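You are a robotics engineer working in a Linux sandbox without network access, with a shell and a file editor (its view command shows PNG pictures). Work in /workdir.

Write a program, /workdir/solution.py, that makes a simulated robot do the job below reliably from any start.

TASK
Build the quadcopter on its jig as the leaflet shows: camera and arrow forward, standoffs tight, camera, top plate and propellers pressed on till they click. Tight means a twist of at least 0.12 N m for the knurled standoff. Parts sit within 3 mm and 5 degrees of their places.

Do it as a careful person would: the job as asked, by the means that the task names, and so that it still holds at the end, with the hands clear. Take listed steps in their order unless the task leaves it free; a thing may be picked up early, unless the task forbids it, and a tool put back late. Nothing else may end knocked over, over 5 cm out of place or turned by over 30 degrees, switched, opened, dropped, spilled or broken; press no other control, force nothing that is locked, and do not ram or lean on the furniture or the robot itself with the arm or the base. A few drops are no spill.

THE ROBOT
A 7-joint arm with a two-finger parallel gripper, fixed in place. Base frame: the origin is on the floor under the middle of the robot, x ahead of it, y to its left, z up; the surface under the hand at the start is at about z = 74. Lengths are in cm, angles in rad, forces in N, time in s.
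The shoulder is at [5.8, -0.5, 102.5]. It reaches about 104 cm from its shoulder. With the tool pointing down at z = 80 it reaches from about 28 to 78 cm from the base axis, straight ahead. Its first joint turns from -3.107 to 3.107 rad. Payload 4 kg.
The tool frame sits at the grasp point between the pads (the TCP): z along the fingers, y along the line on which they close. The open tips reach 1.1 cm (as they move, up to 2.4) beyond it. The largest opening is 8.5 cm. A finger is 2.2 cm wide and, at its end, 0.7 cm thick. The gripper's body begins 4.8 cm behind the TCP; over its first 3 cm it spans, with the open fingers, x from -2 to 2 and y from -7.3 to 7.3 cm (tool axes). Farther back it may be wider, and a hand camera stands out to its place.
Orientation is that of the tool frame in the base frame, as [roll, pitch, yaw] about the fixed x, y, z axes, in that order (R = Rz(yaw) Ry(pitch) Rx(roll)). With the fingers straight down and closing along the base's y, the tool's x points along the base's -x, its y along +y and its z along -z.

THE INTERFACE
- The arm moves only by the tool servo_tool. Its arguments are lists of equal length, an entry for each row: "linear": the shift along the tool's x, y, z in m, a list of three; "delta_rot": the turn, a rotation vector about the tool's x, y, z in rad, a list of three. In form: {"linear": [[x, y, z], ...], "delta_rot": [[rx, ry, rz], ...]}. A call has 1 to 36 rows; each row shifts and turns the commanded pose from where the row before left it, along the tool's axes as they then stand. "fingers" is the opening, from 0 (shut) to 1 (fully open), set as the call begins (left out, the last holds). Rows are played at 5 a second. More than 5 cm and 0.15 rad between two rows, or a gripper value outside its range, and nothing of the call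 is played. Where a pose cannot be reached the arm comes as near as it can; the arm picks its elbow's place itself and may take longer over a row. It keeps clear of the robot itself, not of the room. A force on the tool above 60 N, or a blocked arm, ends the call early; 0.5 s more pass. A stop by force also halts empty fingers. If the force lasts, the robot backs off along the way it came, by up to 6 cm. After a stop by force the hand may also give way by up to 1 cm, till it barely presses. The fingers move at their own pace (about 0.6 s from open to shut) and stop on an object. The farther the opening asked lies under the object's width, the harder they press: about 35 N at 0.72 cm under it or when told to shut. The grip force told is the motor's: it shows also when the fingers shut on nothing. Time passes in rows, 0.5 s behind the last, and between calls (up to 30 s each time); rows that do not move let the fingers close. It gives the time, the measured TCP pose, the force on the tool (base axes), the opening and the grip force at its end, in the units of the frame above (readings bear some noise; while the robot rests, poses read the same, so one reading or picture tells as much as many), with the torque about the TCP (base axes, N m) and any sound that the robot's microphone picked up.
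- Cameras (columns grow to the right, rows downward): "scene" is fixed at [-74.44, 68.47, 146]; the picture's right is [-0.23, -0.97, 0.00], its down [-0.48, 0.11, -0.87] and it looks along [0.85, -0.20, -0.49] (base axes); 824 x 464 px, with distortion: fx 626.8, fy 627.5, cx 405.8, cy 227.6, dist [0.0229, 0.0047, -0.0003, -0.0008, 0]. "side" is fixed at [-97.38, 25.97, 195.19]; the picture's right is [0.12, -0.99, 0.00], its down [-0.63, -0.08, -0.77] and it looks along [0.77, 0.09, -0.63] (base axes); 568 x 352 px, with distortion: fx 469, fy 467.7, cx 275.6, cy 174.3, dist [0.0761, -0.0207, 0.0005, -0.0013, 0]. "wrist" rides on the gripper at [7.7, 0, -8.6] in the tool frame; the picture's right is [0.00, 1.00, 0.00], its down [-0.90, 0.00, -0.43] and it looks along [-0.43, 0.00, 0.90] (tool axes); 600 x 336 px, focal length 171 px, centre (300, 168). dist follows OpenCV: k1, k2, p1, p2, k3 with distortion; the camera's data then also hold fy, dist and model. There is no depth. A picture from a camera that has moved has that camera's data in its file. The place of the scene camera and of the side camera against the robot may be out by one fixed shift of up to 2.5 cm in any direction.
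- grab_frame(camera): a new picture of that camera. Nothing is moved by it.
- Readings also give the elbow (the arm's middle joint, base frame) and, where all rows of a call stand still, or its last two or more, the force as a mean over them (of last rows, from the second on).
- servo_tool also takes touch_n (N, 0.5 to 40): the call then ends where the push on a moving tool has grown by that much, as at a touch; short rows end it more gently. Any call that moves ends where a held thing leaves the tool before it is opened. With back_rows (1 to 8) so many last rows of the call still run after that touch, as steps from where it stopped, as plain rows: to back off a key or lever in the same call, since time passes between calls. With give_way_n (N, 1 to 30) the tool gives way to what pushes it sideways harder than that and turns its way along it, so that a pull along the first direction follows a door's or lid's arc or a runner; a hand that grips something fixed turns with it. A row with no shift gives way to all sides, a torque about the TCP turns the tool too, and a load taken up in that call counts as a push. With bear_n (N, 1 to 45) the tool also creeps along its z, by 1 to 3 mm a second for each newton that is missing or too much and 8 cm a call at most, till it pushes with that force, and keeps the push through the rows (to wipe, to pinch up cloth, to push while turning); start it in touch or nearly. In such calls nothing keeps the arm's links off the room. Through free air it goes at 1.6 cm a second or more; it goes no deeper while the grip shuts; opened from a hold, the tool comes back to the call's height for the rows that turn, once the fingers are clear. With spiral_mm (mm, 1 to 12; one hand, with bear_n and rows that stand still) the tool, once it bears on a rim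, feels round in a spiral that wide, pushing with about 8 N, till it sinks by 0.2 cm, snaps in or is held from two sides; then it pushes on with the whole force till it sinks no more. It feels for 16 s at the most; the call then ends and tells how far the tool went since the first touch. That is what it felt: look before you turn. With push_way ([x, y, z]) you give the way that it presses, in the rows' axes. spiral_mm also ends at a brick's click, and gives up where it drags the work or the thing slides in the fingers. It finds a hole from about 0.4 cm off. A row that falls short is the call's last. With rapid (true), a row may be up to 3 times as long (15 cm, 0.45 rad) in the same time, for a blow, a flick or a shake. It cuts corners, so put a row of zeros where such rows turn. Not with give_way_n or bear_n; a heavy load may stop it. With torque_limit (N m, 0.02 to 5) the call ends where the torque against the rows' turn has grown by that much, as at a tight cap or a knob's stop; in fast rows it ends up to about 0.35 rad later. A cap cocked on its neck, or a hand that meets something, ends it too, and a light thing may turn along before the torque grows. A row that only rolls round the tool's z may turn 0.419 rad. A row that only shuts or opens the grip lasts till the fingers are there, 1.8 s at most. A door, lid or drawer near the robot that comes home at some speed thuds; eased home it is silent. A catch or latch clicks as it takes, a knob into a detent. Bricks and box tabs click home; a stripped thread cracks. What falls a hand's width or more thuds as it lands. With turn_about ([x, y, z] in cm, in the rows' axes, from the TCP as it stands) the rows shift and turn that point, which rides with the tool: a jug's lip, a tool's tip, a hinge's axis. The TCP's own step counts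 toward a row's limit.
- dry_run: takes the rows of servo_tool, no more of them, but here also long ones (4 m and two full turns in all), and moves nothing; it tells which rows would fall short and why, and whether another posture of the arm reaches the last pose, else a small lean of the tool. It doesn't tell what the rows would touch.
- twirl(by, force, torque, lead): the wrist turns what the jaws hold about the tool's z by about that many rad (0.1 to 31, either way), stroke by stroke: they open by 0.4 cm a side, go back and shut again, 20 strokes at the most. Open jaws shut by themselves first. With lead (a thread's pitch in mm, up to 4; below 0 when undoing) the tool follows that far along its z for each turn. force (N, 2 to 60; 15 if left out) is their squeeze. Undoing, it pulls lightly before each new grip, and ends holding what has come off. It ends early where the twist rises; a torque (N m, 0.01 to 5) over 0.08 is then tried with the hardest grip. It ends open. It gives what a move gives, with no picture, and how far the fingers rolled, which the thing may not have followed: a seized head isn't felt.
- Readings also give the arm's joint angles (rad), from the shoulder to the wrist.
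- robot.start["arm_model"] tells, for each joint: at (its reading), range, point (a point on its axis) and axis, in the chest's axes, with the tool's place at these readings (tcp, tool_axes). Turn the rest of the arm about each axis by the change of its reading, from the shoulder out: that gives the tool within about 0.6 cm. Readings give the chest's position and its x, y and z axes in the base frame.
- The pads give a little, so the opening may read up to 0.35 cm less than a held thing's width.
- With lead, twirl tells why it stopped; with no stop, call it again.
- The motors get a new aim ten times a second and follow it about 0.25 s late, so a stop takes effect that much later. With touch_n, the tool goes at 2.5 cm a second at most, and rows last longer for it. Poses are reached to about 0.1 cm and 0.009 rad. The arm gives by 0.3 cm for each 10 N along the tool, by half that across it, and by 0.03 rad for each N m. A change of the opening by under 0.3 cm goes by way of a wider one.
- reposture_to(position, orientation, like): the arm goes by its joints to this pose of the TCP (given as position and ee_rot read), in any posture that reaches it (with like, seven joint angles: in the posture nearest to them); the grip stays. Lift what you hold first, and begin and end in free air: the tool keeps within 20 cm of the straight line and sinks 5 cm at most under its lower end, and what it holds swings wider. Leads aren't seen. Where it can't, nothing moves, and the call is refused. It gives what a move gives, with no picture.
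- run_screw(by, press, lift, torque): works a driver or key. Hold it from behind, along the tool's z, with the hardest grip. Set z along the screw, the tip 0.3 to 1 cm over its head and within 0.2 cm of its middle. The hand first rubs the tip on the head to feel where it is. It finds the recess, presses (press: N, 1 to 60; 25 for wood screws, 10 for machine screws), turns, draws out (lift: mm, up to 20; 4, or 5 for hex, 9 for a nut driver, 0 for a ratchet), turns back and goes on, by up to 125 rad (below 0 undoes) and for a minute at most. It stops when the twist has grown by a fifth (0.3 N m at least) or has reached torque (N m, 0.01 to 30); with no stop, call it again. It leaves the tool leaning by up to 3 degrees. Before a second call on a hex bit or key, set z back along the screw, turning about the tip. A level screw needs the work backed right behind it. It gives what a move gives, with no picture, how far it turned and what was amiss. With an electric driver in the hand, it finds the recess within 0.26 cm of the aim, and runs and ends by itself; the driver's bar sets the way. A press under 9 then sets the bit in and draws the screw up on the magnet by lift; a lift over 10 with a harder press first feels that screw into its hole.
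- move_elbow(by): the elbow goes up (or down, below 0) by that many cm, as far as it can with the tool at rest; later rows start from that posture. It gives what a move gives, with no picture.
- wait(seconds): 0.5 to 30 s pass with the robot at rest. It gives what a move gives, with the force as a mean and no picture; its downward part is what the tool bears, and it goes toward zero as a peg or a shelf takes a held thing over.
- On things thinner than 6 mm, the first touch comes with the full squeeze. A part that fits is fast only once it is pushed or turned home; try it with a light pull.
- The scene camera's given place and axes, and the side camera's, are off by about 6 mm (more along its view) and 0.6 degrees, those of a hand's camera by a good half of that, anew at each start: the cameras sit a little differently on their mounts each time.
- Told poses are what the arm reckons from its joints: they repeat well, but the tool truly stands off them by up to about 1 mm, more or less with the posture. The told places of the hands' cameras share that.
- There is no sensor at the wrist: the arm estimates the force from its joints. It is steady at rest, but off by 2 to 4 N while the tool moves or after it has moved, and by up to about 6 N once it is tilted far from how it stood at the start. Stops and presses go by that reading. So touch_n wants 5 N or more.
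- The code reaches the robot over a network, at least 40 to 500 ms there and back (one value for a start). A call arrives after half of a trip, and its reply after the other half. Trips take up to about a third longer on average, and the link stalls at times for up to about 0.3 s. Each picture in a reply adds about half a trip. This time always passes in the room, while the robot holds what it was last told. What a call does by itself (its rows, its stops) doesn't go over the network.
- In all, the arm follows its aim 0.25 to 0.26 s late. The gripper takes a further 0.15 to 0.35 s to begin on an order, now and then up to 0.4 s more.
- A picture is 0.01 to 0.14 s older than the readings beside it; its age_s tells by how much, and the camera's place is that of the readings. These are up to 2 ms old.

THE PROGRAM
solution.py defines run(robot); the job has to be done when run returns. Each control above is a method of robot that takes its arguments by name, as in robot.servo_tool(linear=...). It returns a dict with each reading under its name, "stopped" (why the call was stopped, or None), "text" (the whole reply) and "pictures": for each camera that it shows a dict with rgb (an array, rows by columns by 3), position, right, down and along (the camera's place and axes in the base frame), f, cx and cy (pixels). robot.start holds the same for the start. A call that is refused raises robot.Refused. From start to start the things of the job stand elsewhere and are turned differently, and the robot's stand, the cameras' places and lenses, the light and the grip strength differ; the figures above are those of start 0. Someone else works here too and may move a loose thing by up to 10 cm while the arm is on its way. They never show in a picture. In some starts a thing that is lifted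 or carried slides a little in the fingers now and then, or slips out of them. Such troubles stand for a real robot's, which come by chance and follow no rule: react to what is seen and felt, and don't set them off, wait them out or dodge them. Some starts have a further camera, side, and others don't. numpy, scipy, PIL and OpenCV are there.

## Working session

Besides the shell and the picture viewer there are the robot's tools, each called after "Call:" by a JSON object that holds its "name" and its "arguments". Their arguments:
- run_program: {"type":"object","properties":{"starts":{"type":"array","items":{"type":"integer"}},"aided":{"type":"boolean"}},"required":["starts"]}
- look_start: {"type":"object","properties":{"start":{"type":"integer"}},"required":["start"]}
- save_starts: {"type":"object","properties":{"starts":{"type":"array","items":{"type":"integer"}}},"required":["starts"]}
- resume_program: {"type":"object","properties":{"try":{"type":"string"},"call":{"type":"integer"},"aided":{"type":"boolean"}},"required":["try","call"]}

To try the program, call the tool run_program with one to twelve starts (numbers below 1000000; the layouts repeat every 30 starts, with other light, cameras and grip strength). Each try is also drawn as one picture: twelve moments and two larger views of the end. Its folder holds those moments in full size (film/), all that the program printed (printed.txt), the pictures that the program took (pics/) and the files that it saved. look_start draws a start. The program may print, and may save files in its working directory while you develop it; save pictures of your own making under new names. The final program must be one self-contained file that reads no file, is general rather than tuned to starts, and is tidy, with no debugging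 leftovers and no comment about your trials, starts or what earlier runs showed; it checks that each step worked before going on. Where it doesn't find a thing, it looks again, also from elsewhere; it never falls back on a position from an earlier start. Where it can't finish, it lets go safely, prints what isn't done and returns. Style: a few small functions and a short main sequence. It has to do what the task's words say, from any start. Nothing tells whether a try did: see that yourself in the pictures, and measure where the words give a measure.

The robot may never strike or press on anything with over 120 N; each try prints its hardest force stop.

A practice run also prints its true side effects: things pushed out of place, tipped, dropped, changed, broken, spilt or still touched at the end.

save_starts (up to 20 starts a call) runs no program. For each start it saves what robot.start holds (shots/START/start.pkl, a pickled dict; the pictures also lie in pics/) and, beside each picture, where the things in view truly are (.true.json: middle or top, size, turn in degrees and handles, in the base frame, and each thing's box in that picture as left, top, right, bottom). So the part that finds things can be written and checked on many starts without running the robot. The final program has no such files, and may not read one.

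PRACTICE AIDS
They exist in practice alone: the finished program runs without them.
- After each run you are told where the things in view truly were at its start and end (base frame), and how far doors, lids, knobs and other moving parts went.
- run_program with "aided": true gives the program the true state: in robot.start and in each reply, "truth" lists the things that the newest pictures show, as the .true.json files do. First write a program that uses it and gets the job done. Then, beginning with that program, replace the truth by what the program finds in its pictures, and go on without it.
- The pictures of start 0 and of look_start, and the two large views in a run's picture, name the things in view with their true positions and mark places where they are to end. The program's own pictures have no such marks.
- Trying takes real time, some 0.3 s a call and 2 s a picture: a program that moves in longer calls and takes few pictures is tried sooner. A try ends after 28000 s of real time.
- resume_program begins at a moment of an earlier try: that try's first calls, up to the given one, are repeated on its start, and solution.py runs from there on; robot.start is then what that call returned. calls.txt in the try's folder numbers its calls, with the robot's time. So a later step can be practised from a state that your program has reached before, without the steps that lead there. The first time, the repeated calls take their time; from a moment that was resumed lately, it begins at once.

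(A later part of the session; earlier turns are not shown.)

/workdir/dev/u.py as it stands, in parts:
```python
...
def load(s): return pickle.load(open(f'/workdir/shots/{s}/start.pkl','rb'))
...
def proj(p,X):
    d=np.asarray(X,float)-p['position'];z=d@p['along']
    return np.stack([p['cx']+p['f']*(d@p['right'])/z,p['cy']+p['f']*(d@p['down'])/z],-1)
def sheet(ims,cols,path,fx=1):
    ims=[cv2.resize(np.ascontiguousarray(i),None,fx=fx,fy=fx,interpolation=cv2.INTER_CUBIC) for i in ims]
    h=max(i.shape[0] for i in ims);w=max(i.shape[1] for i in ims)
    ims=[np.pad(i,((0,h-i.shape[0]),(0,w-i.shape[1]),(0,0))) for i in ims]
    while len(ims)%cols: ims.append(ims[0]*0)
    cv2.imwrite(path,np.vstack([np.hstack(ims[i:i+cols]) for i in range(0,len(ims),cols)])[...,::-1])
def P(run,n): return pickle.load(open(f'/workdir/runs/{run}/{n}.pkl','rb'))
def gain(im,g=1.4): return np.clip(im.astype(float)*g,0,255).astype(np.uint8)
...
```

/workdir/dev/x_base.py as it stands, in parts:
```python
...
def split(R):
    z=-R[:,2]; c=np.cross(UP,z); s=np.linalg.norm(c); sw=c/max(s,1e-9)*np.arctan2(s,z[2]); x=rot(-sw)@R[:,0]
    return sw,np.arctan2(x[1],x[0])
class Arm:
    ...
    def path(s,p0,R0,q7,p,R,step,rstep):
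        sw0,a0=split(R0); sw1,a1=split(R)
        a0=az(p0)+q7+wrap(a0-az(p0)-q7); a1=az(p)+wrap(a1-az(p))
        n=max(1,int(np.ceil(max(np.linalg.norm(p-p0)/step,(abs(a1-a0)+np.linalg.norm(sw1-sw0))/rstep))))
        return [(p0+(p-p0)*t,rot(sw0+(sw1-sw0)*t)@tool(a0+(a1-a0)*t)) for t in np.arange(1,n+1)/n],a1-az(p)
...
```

Call:
{"name": "run_program", "arguments": {"starts": [0,4,14,21], "aided": true}}

```text
start 0: the program ran to its end; ended at 66 s after 51 calls; force stops 0; side effects: none; picture: runs/006_start0/film.png
truly, at the start (base frame, cm): studded bottom plate middle [68.4, 33.1, 77.7], turned -45.0 degrees; red motor arm middle [35.2, 20.6, 75.2], turned -43.0 degrees; blue motor arm middle [26.8, 53.1, 76.9], turned 77.0 degrees; red motor arm middle [18.3, 78.5, 75.6], turned 56.0 degrees; blue motor arm middle [45.1, 48.5, 76.2], turned 10.0 degrees; clamp plate middle [63.9, 11.3, 76.1], turned 77.0 degrees; blue speed controller board middle [54.5, 21.4, 75.6], turned -45.0 degrees; green flight controller board middle [61.4, 13.1, 75.0], turned -59.0 degrees; knurled standoff middle [22.0, 63.6, 75.6], turned 86.0 degrees; knurled standoff middle [45.5, 75.2, 75.6], turned -13.0 degrees; knurled standoff middle [40.8, 57.5, 75.6], turned 144.0 degrees; knurled standoff middle [24.2, 69.0, 74.7], turned 1.0 degrees; orange nose camera middle [40.7, 26.8, 75.1], turned 58.0 degrees; antenna top plate middle [84.4, 4.6, 74.9], turned 16.0 degrees; red propeller middle [6.7, 56.2, 74.8], turned 70.0 degrees; blue propeller middle [50.7, 33.2, 75.4], turned -11.0 degrees
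truly, at the end (base frame, cm): studded bottom plate middle [68.4, 33.1, 77.7], turned -45.0 degrees; red motor arm middle [35.2, 20.6, 75.2], turned -43.0 degrees; blue motor arm middle [26.8, 53.1, 76.9], turned 77.0 degrees; red motor arm middle [18.3, 78.5, 75.6], turned 56.0 degrees; blue motor arm middle [45.1, 48.5, 76.2], turned 10.0 degrees; clamp plate middle [63.9, 11.3, 76.1], turned 77.0 degrees; blue speed controller board middle [54.5, 21.4, 75.6], turned -45.0 degrees; green flight controller board middle [61.4, 13.1, 75.0], turned -59.0 degrees; knurled standoff middle [22.0, 63.6, 75.6], turned 86.0 degrees; knurled standoff middle [45.5, 75.2, 75.6], turned -13.0 degrees; knurled standoff middle [40.8, 57.5, 75.6], turned 144.0 degrees; knurled standoff middle [24.2, 69.0, 74.7], turned 1.0 degrees; orange nose camera middle [40.7, 26.8, 75.1], turned 58.0 degrees; antenna top plate middle [84.4, 4.6, 74.9], turned 16.0 degrees; red propeller middle [6.7, 56.2, 74.8], turned 70.0 degrees; blue propeller middle [50.7, 33.2, 75.4], turned -11.0 degrees

start 4: the program ran to its end; ended at 38 s after 28 calls; force stops 0; side effects: none; picture: runs/006_start4/film.png
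truly, at the start (base frame, cm): studded bottom plate middle [39.5, -32.5, 77.7], turned -7.0 degrees; red motor arm middle [52.4, -10.3, 76.2], turned 179.0 degrees; blue motor arm middle [50.3, -20.3, 76.2], turned -21.0 degrees; red motor arm middle [38.1, 23.5, 75.6], turned 89.0 degrees; blue motor arm middle [57.8, 11.5, 77.1], turned -78.0 degrees; clamp plate middle [45.4, -65.1, 75.3], turned -127.0 degrees; blue speed controller board middle [43.7, -33.1, 76.1], turned -90.0 degrees; green flight controller board middle [52.0, -34.8, 74.4], turned -112.0 degrees; knurled standoff middle [53.8, 27.4, 75.6], turned 165.0 degrees; knurled standoff middle [36.6, 10.9, 75.6], turned 41.0 degrees; knurled standoff middle [73.2, 16.8, 75.6], turned 59.0 degrees; knurled standoff middle [46.4, 32.0, 75.6], turned -121.0 degrees; orange nose camera middle [37.1, -49.7, 75.1], turned 157.0 degrees; antenna top plate middle [50.7, -61.1, 74.9], turned -134.0 degrees; red propeller middle [37.9, -7.5, 74.8], turned 95.0 degrees; blue propeller middle [33.0, -23.0, 75.9], turned -90.0 degrees
truly, at the end (base frame, cm): studded bottom plate middle [39.5, -32.5, 77.7], turned -7.0 degrees; red motor arm middle [52.4, -10.3, 76.2], turned 179.0 degrees; blue motor arm middle [50.3, -20.3, 76.2], turned -21.0 degrees; red motor arm middle [38.1, 23.5, 75.6], turned 89.0 degrees; blue motor arm middle [57.8, 11.5, 77.1], turned -78.0 degrees; clamp plate middle [45.4, -65.1, 75.3], turned -127.0 degrees; blue speed controller board middle [43.7, -33.1, 76.1], turned -90.0 degrees; green flight controller board middle [52.0, -34.8, 74.4], turned -112.0 degrees; knurled standoff middle [53.8, 27.4, 75.6], turned 165.0 degrees; knurled standoff middle [36.6, 10.9, 75.6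], turned 41.0 degrees; knurled standoff middle [73.2, 16.8, 75.6], turned 59.0 degrees; knurled standoff middle [46.4, 32.0, 75.6], turned -121.0 degrees; orange nose camera middle [37.1, -49.7, 75.1], turned 157.0 degrees; antenna top plate middle [50.7, -61.1, 74.9], turned -134.0 degrees; red propeller middle [37.9, -7.5, 74.8], turned 95.0 degrees; blue propeller middle [33.0, -23.0, 75.9], turned -90.0 degrees

start 14: the program ran to its end; ended at 31 s after 28 calls; force stops 0; side effects: none; picture: runs/006_start14/film.png
truly, at the start (base frame, cm): studded bottom plate middle [48.2, -22.4, 76.7], turned -146.0 degrees; red motor arm middle [51.9, 5.6, 76.2], turned 145.0 degrees; blue motor arm middle [51.5, -13.4, 75.8], turned 0.0 degrees; red motor arm middle [44.3, 28.7, 76.1], turned 7.0 degrees; blue motor arm middle [50.4, 18.1, 75.2], turned -175.0 degrees; clamp plate middle [61.7, -32.2, 76.3], turned 92.0 degrees; blue speed controller board middle [43.8, -18.3, 75.6], turned -88.0 degrees; green flight controller board middle [43.6, -25.9, 75.6], turned -88.0 degrees; knurled standoff middle [34.4, 44.9, 75.6], turned 163.0 degrees; knurled standoff middle [43.4, 50.2, 75.6], turned 98.0 degrees; knurled standoff middle [62.7, 37.9, 75.6], turned 133.0 degrees; knurled standoff middle [69.9, 39.9, 75.6], turned -17.0 degrees; orange nose camera middle [49.0, -42.4, 75.1], turned 65.0 degrees; antenna top plate middle [62.7, -45.1, 74.9], turned 1.0 degrees; red propeller middle [31.2, 11.8, 75.1], turned 87.0 degrees; blue propeller middle [33.4, 2.9, 75.3], turned 176.0 degrees
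truly, at the end (base frame, cm): studded bottom plate middle [48.2, -22.4, 76.7], turned -146.0 degrees; red motor arm middle [51.9, 5.6, 76.2], turned 145.0 degrees; blue motor arm middle [51.5, -13.4, 75.8], turned 0.0 degrees; red motor arm middle [44.3, 28.7, 76.1], turned 7.0 degrees; blue motor arm middle [50.4, 18.1, 75.2], turned -175.0 degrees; clamp plate middle [61.7, -32.2, 76.3], turned 92.0 degrees; blue speed controller board middle [43.8, -18.3, 75.6], turned -88.0 degrees; green flight controller board middle [43.6, -25.9, 75.6], turned -88.0 degrees; knurled standoff middle [34.4, 44.9, 75.6], turned 163.0 degrees; knurled standoff middle [43.4, 50.2, 75.6], turned 98.0 degrees; knurled standoff middle [62.7, 37.9, 75.6], turned 133.0 degrees; knurled standoff middle [69.9, 39.9, 75.6], turned -17.0 degrees; orange nose camera middle [49.0, -42.4, 75.1], turned 65.0 degrees; antenna top plate middle [62.7, -45.1, 74.9], turned 1.0 degrees; red propeller middle [31.2, 11.8, 75.1], turned 87.0 degrees; blue propeller middle [33.4, 2.9, 75.3], turned 176.0 degrees
!! None ['out of reach, approached as far as the arm can: row 2 (row 2: joint 1 at its end (1 is at the shoulder); short by 2.3 cm and 0.052 rad)'] [ 3.063 -0.593  1.672  1.621  0.602  1.466  1.618]
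!! None ['out of reach, approached as far as the arm can: row 1 (row 1: joint 1 at its end (1 is at the shoulder); short by 3.5 cm and 0.087 rad)'] [ 3.063 -0.6    1.651  1.625  0.604  1.468  1.606]
!! None ['out of reach, approached as far as the arm can: row 1 (row 1: joint 1 at its end (1 is at the shoulder); short by 4.1 cm and 0.035 rad)'] [ 3.058 -0.607  1.634  1.632  0.616  1.466  1.59 ]
!! None ['out of reach, approached as far as the arm can: row 1 (row 1: joint 1 at its end (1 is at the shoulder); short by 4.2 cm and 0.035 rad)'] [ 3.061 -0.606  1.635  1.63   0.616  1.466  1.588]
!! None ['out of reach, approached as far as the arm can: row 1 (row 1: joint 1 at its end (1 is at the shoulder); short by 2.7 cm and 0.087 rad)'] [ 3.058 -0.602  1.635  1.639  0.62   1.456  1.58 ]
!! None ['out of reach, approached as far as the arm can: row 1 (row 1: joint 1 at its end (1 is at the shoulder); short by 1.8 cm and 0.087 rad)'] [ 3.06  -0.595  1.667  1.635  0.613  1.44   1.58 ]

start 21: the program ran to its end; ended at 35 s after 28 calls; force stops 0; side effects: none; picture: runs/006_start21/film.png
truly, at the start (base frame, cm): studded bottom plate middle [62.1, 23.6, 77.4], turned -176.0 degrees; red motor arm middle [39.3, 60.2, 76.8], turned 86.0 degrees; blue motor arm middle [59.4, 38.5, 76.2], turned -134.0 degrees; red motor arm middle [31.1, 33.1, 75.9], turned 130.0 degrees; blue motor arm middle [47.7, 43.8, 76.2], turned -24.0 degrees; clamp plate middle [76.1, 4.1, 76.6], turned 89.0 degrees; blue speed controller board middle [58.1, 18.0, 75.7], turned -45.0 degrees; green flight controller board middle [69.3, 14.4, 74.4], turned -56.0 degrees; knurled standoff middle [34.5, 70.0, 75.6], turned -69.0 degrees; knurled standoff middle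 [24.5, 73.8, 75.6], turned -130.0 degrees; knurled standoff middle [30.8, 44.8, 75.6], turned 101.0 degrees; knurled standoff middle [35.6, 45.3, 75.6], turned -49.0 degrees; orange nose camera middle [60.0, 7.5, 75.1], turned -114.0 degrees; antenna top plate middle [75.0, 2.3, 74.9], turned -40.0 degrees; red propeller middle [12.1, 49.1, 74.8], turned 52.0 degrees; blue propeller middle [41.1, 22.2, 75.3], turned 50.0 degrees
truly, at the end (base frame, cm): studded bottom plate middle [62.1, 23.6, 77.4], turned -176.0 degrees; red motor arm middle [39.3, 60.2, 76.8], turned 86.0 degrees; blue motor arm middle [59.4, 38.5, 76.2], turned -134.0 degrees; red motor arm middle [31.1, 33.1, 75.9], turned 130.0 degrees; blue motor arm middle [47.7, 43.8, 76.2], turned -24.0 degrees; clamp plate middle [76.1, 4.1, 76.6], turned 89.0 degrees; blue speed controller board middle [58.1, 18.0, 75.7], turned -45.0 degrees; green flight controller board middle [69.3, 14.4, 74.4], turned -56.0 degrees; knurled standoff middle [34.5, 70.0, 75.6], turned -69.0 degrees; knurled standoff middle [24.5, 73.8, 75.6], turned -130.0 degrees; knurled standoff middle [30.8, 44.8, 75.6], turned 101.0 degrees; knurled standoff middle [35.6, 45.3, 75.6], turned -49.0 degrees; orange nose camera middle [60.0, 7.5, 75.1], turned -114.0 degrees; antenna top plate middle [75.0, 2.3, 74.9], turned -40.0 degrees; red propeller middle [12.1, 49.1, 74.8], turned 52.0 degrees; blue propeller middle [41.1, 22.2, 75.3], turned 50.0 degrees
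```

```bash
cd /workdir; ls -la --time-style=full-iso runs/006*/h0.pkl runs/006*/m7.pkl
```

```text
-rw-r--r-- 1 agent agent 607729 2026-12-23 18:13:28.342852675 +0000 runs/006_start0/h0.pkl
-rw-r--r-- 1 agent agent 607729 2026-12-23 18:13:56.774078800 +0000 runs/006_start0/m7.pkl
-rw-r--r-- 1 agent agent 607729 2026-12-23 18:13:30.263870440 +0000 runs/006_start14/h0.pkl
-rw-r--r-- 1 agent agent 607729 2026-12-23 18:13:58.811975889 +0000 runs/006_start14/m7.pkl
-rw-r--r-- 1 agent agent 607729 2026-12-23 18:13:32.910669852 +0000 runs/006_start21/h0.pkl
-rw-r--r-- 1 agent agent 607729 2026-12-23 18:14:02.403666075 +0000 runs/006_start21/m7.pkl
-rw-r--r-- 1 agent agent 607729 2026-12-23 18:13:31.439213868 +0000 runs/006_start4/h0.pkl
-rw-r--r-- 1 agent agent 607729 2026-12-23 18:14:04.012311009 +0000 runs/006_start4/m7.pkl
```

```bash
cd /workdir; python3 - <<'E'
import sys; sys.path.insert(0,'/workdir/dev')
from u import *
n=np.array([-.5698,-.648,.5054]); bl=np.array([47.09,64.5,74.7]); br=np.array([78.8,36.82,74.97])
r=(br-bl)/np.linalg.norm(br-bl); up=np.cross(n,r); up*=np.sign(up[2])
L=[]
for j,(s,h) in enumerate([(15,6),(26,6),(36,6),(36,14),(26,14),(15,14),(6,14),(15,22),(26,22),(36,22)]):
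    p=P('006_start0',f'l{j}')
    u,v=np.meshgrid(np.linspace(s-5.5,s+5.5,470),np.linspace(h+3.5,h-5.5,385))
    uv=proj(p,bl+u[...,None]*r+v[...,None]*up).astype(np.float32)
    L.append(gain(cv2.remap(p['rgb'],uv[...,0],uv[...,1],cv2.INTER_CUBIC),1.4))
sheet([L[i] for i in (7,8,9,6,5,4,3,0,1,2)],4,'/tmp/a.png')
E
```

```text
(no output)
```

View /tmp/a.png

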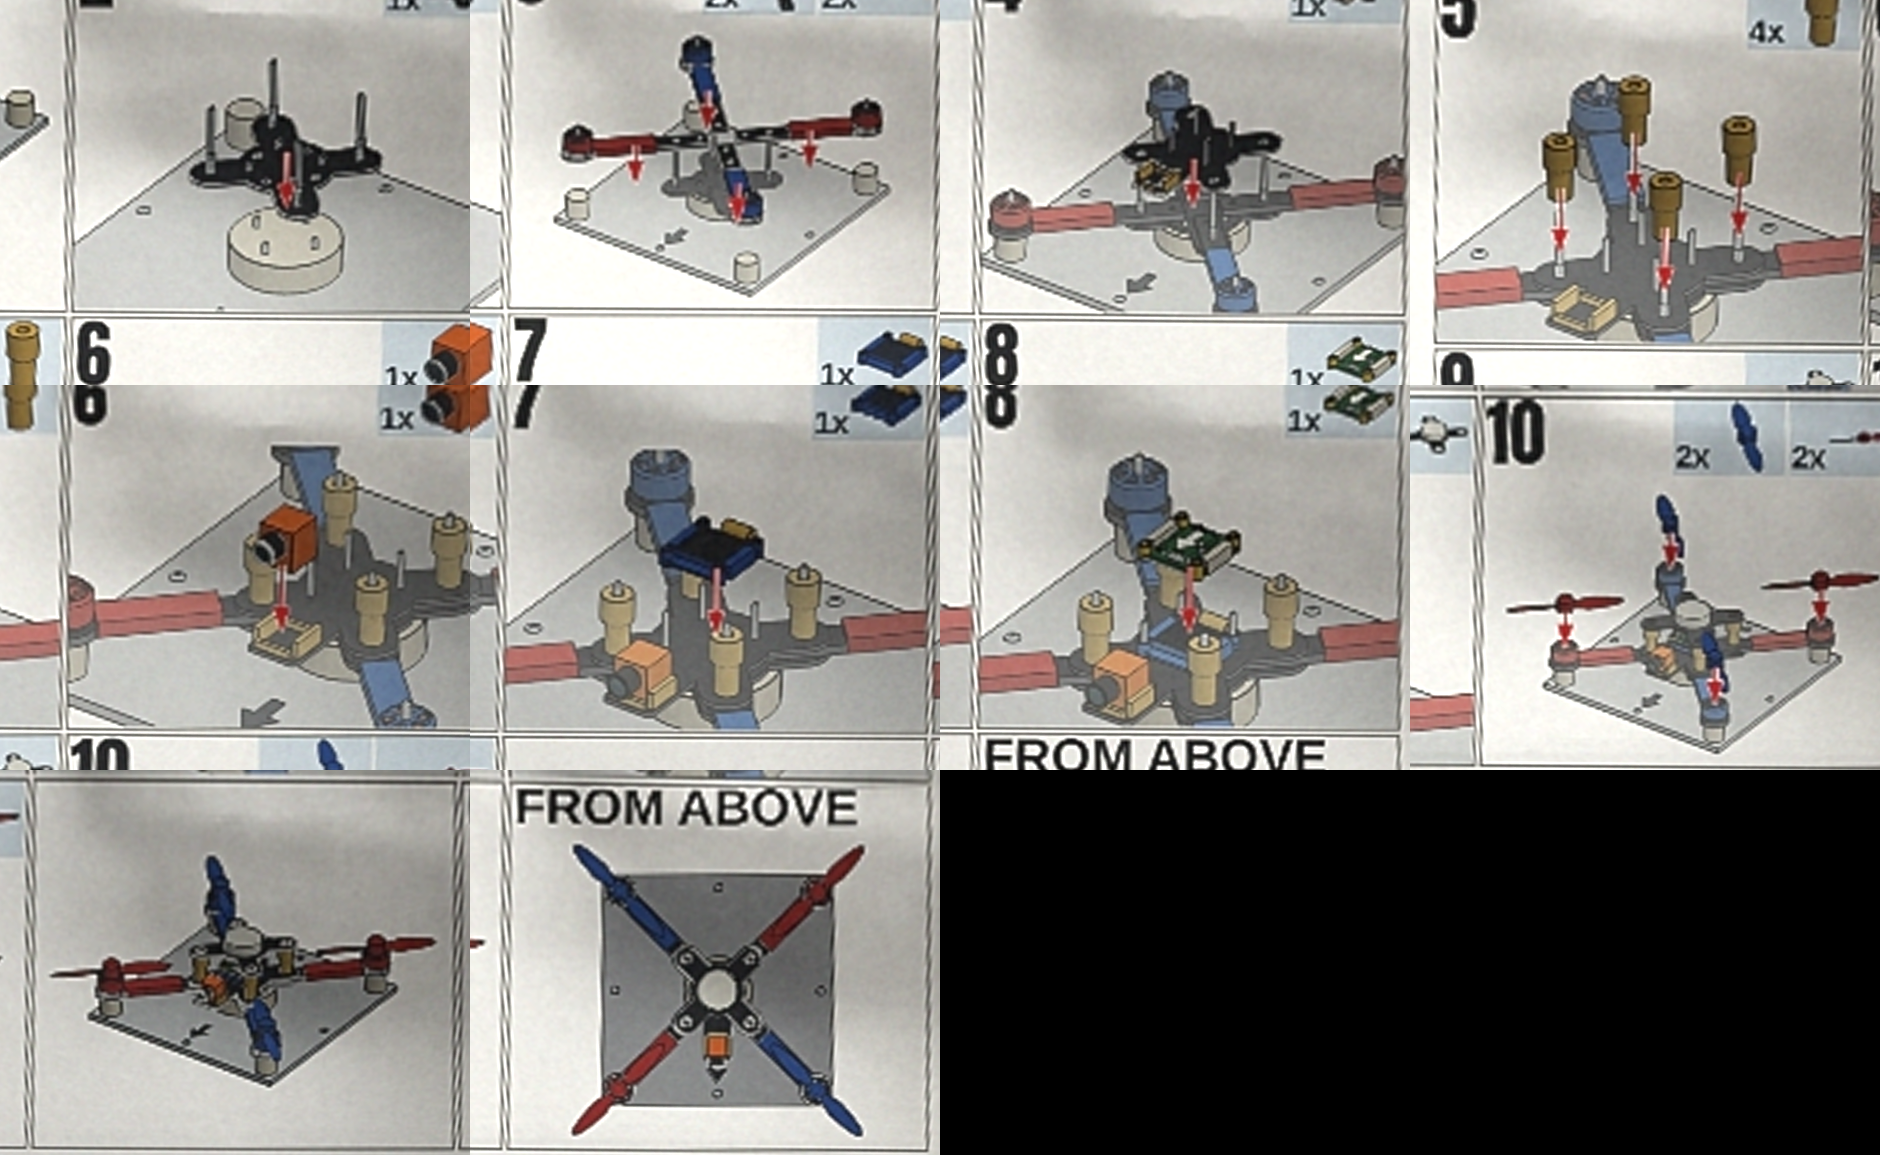

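```bash
cd /workdir
cat > dev/s1_shapes.py <<'E'
import numpy as np
import cv2
from scipy.spatial import ConvexHull
from scipy.spatial.transform import Rotation

# Lengths are in cm, angles in rad, poses are 4 x 4 matrices.

X, Y, Z = np.eye(3)
QUARTERS = np.pi / 2 * np.arange(4)
DIAGONALS = QUARTERS + np.pi / 4


# ---------------------------------------------------------------- poses

def pose(at=(0, 0, 0), turn=(0, 0, 0)):
    T = np.eye(4)
    T[:3, :3], T[:3, 3] = Rotation.from_rotvec(np.array(turn, float)).as_matrix(), at
    return T


def yawed(angle):
    return pose(turn=angle * Z)


def inv(T):
    return np.linalg.inv(T)


def place(T, points):
    return np.asarray(points) @ T[:3, :3].T + T[:3, 3]


def shifted(T, by):
    return pose(by) @ T


def turn_of(T):
    return Rotation.from_matrix(T[:3, :3]).as_rotvec()


def unit(v):
    return v / np.maximum(np.linalg.norm(v, axis=-1, keepdims=True), 1e-9)


def norm(v):
    return np.linalg.norm(v, axis=-1)


def wrap(angle):
    return (angle + np.pi) % (2 * np.pi) - np.pi


def polar(radius, angle, z=0.0):
    return np.array([radius * np.cos(angle), radius * np.sin(angle), z])


def ramp(value, low, high):
    return np.clip((value - low) / (high - low), 0, 1)


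def tilt_of(T):
    return np.arccos(np.clip(T[2, 2], -1, 1))


def swing(a, b):
    """The shortest turn that takes direction a to direction b."""
    axis = np.cross(a, b)
    return unit(axis) * np.arctan2(norm(axis), a @ b)


# ---------------------------------------------------------------- shapes

PAINTS = RED, BLUE, ORANGE, GOLD, GREEN, DARK, BEIGE, WHITE, STEEL, GREY = range(10)


def box(x, y, z, paint):
    return np.array([[a, b, c] for a in x for b in y for c in z], float), paint


def disc(radius, z, paint, at=(0, 0), top=None, sides=24):
    angles = np.arange(sides) * 2 * np.pi / sides
    return np.array([polar(r, a, h) + [*at, 0] for r, h in zip((radius, top or radius), z) for a in angles]), paint


def lobe(reach, radius, z, paint):
    tip = [polar(radius, a) + reach * X for a in np.linspace(-np.pi / 2, np.pi / 2, 13)]
    return np.array([p + h * Z for p in tip + [radius * Y, -radius * Y] for h in z]), paint


def moved(T, *pieces):
    return [(place(T, corners), paint) for corners, paint in pieces]


def around(angles, *pieces):
    return [piece for angle in angles for piece in moved(yawed(angle), *pieces)]


class Shape:
    """A body of convex painted pieces, with points along its edges and over its skin."""

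    def __init__(self, pieces, pitch=0.2):
        self.solids, edges, skin = [], [], []
        for number, (corners, paint) in enumerate(pieces):
            hull = ConvexHull(corners)
            planes = hull.equations[np.unique(hull.equations.round(4), axis=0, return_index=True)[1]]
            middle = (corners.min(0) + corners.max(0)) / 2
            self.solids.append((planes, middle, norm(corners - middle).max(), paint))
            edges += [np.c_[e, np.full((len(e), 2), (paint, number))] for e in self.hull_edges(hull, pitch)]
            skin += [np.c_[s, np.full((len(s), 2), (paint, number))] for s in self.hull_skin(hull, pitch)]
        self.middles = np.array([solid[1] for solid in self.solids])
        self.radii = np.array([solid[2] for solid in self.solids])
        edges, skin = np.vstack(edges), np.vstack(skin)
        edges = edges[~self.buried(edges[:, :3] + 0.02 * unit(edges[:, 6:9] + edges[:, 9:12]))]
        skin = skin[~self.buried(skin[:, :3] + 0.02 * skin[:, 3:6])]
        self.edge, self.along, self.left, self.right = np.split(edges[:, :12], 4, axis=1)
        self.edge_paint, self.edge_piece = edges[:, 12:].astype(int).T
        self.skin, self.facing, self.skin_paint = skin[:, :3], skin[:, 3:6], skin[:, 6].astype(int)
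        self.corners = np.vstack([corners for corners, _ in pieces])
        self.middle = (self.corners.min(0) + self.corners.max(0)) / 2
        self.radius = norm(self.corners - self.middle).max()

    @staticmethod
    def hull_edges(hull, pitch):
        for i, (corners, neighbours) in enumerate(zip(hull.simplices, hull.neighbors)):
            for k, j in enumerate(neighbours):
                left, right = hull.equations[[i, j], :3]
                if i < j and left @ right < 0.99999:
                    a, b = hull.points[np.delete(corners, k)]
                    n = max(1, round(norm(b - a) / pitch))
                    points = a + np.outer(np.arange(n) + 0.5, b - a) / n
                    yield np.c_[points, np.tile(np.r_[unit(b - a), left, right], (n, 1))]

    @staticmethod
    def hull_skin(hull, pitch):
        chance = np.random.default_rng(0)
        for (a, b, c), plane in zip(hull.points[hull.simplices], hull.equations):
            n = int(norm(np.cross(b - a, c - a)) / 2 / pitch ** 2 + chance.random())
            yield np.c_[chance.dirichlet((1, 1, 1), n) @ [a, b, c], np.tile(plane[:3], (n, 1))]

    def depth(self, points):
        """How far the points are outside the body, at the least (below 0: inside)."""
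        least = np.full(len(points), np.inf)
        for planes, middle, radius, _ in self.solids:
            least = np.minimum(least, (points @ planes[:, :3].T + planes[:, 3]).max(1))
        return least

    def buried(self, points):
        return self.depth(points) < 0

    def cast(self, eye, rays):
        """Distance to, and paint of, the first piece on each unit ray (inf and GREY where there is none)."""
        first, paints = np.full(len(rays), np.inf), np.full(len(rays), GREY)
        to = self.middles - eye
        near = (to ** 2).sum(1)[:, None] - (to @ rays.T) ** 2 < self.radii[:, None] ** 2
        for k in np.flatnonzero(near.any(1)):
            planes, _, _, paint = self.solids[k]
            which = np.flatnonzero(near[k])
            slope = rays[which] @ planes[:, :3].T + 1e-12
            cut = -(planes[:, :3] @ eye + planes[:, 3]) / slope
            enter = np.where(slope < 0, cut, 0).max(1)
            hit = (enter < np.where(slope > 0, cut, np.inf).min(1)) & (enter < first[which])
            first[which[hit]], paints[which[hit]] = enter[hit], paint
        return first, paints
E
cat > dev/ba.py <<'E'
import sys; sys.path.insert(0,'/workdir/dev')
from u import *
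import glob,os
from scipy.optimize import least_squares
from scipy.spatial.transform import Rotation as Ro
def corr(p,x):
    R=np.c_[p['right'],p['down'],p['along']]; q=dict(p); q['position']=p['position']+R@x[:3]; R=R@Ro.from_rotvec(x[3:6]).as_matrix()
    q['right'],q['down'],q['along']=R.T; return q
def ba(V,pairs):
    s=cv2.SIFT_create(contrastThreshold=.015); F={}
    for n,p in V.items():
        m=np.zeros((672,1200),np.uint8); m[:390]=1
        k,d=s.detectAndCompute(cv2.resize(p['rgb'],None,fx=2,fy=2,interpolation=cv2.INTER_CUBIC),m); F[n]=((np.array([a.pt for a in k])+.25)/2,d)
    M=[]
    for a,b in pairs:
        m=[x for x,y in cv2.BFMatcher().knnMatch(F[a][1],F[b][1],k=2) if x.distance<.7*y.distance]
        if m: M.append((a,b,F[a][0][[x.queryIdx for x in m]],F[b][0][[x.trainIdx for x in m]]))
    def res(x):
        C={n:corr(p,x) for n,p in V.items()}; out=[]
        for a,b,u,v in M:
            f=lambda p,u:np.c_[(u-[300,168])/170.9,np.ones(len(u))]@np.array([p['right'],p['down'],p['along']])
            r1,r2=f(C[a],u),f(C[b],v); t=C[b]['position']-C[a]['position']
            n1=np.cross(t,r1);n2=np.cross(t,r2); e=(n1*r2).sum(1); out.append(170.9*e/np.sqrt((n1**2).sum(1)+(n2**2).sum(1)))
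        return np.concatenate(out)
    x=np.zeros(6)
    for sc in (3,1,.4): x=least_squares(res,x,loss='cauchy',f_scale=sc).x
    r=res(x); print(len(r),(abs(r)<1).sum(),np.median(abs(r)),x.round(4)); return x
if __name__=='__main__':
    V={os.path.basename(f)[:-4]:pickle.load(open(f,'rb')) for f in sorted(glob.glob('/workdir/runs/004_start22/*.pkl'))}
    N=list(V); x=ba(V,[(a,b) for i,a in enumerate(N) for b in N[i+1:] if a[:-1]==b[:-1] or a[:3]=='jig' and b[:3] in('arm','fc0','esc')]); np.save('/workdir/dev/he22.npy',x)
E
python3 dev/ba.py; python3 - <<'E'
import sys; sys.path.insert(0,'/workdir/dev')
from ba import *
x=np.load('/workdir/dev/he22.npy')
def ortho(n,c,yaw,z,rx,ry,S=60,g=1.5):
    p=corr(P('004_start22',n),x); a=np.radians(yaw); ex=np.array([np.cos(a),np.sin(a),0]); ey=np.array([-ex[1],ex[0],0])
    u,v=np.meshgrid(np.arange(-rx*S,rx*S)/S,-np.arange(-ry*S,ry*S)/S)
    uv=proj(p,np.array([*c,z])+u[...,None]*ex+v[...,None]*ey).astype(np.float32)-.5
    im=gain(cv2.remap(p['rgb'],uv[...,0],uv[...,1],cv2.INTER_CUBIC),g)
    for i in range(0,2*rx+1):
        for j in range(0,2*ry+1): cv2.circle(im,(i*S,j*S),4 if (i==rx and j==ry) else 2,(0,255,0),-1)
    return im
sheet([ortho('clamp4',(62.1,1.1),37,74.3,7,7,44,1.8),ortho('bot1',(39.3,52.4),-137,74.9,7,7,44,1.8),ortho('top1',(60.6,14.7),-83,74.3,7,7,44),
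 ortho('arm1',(37.2,36.2),-47,75.1,8,7,38),ortho('prop1',(-3.1,58),-40,74.6,7,7,44),ortho('jig2',(36,43),-135,74.6,14,14,22)],3,'/tmp/a.png')
E
```

```text
6464 2751 4.0355513278266315 [-0.246   0.5273 -0.577   0.0148  0.0031  0.0027]
```

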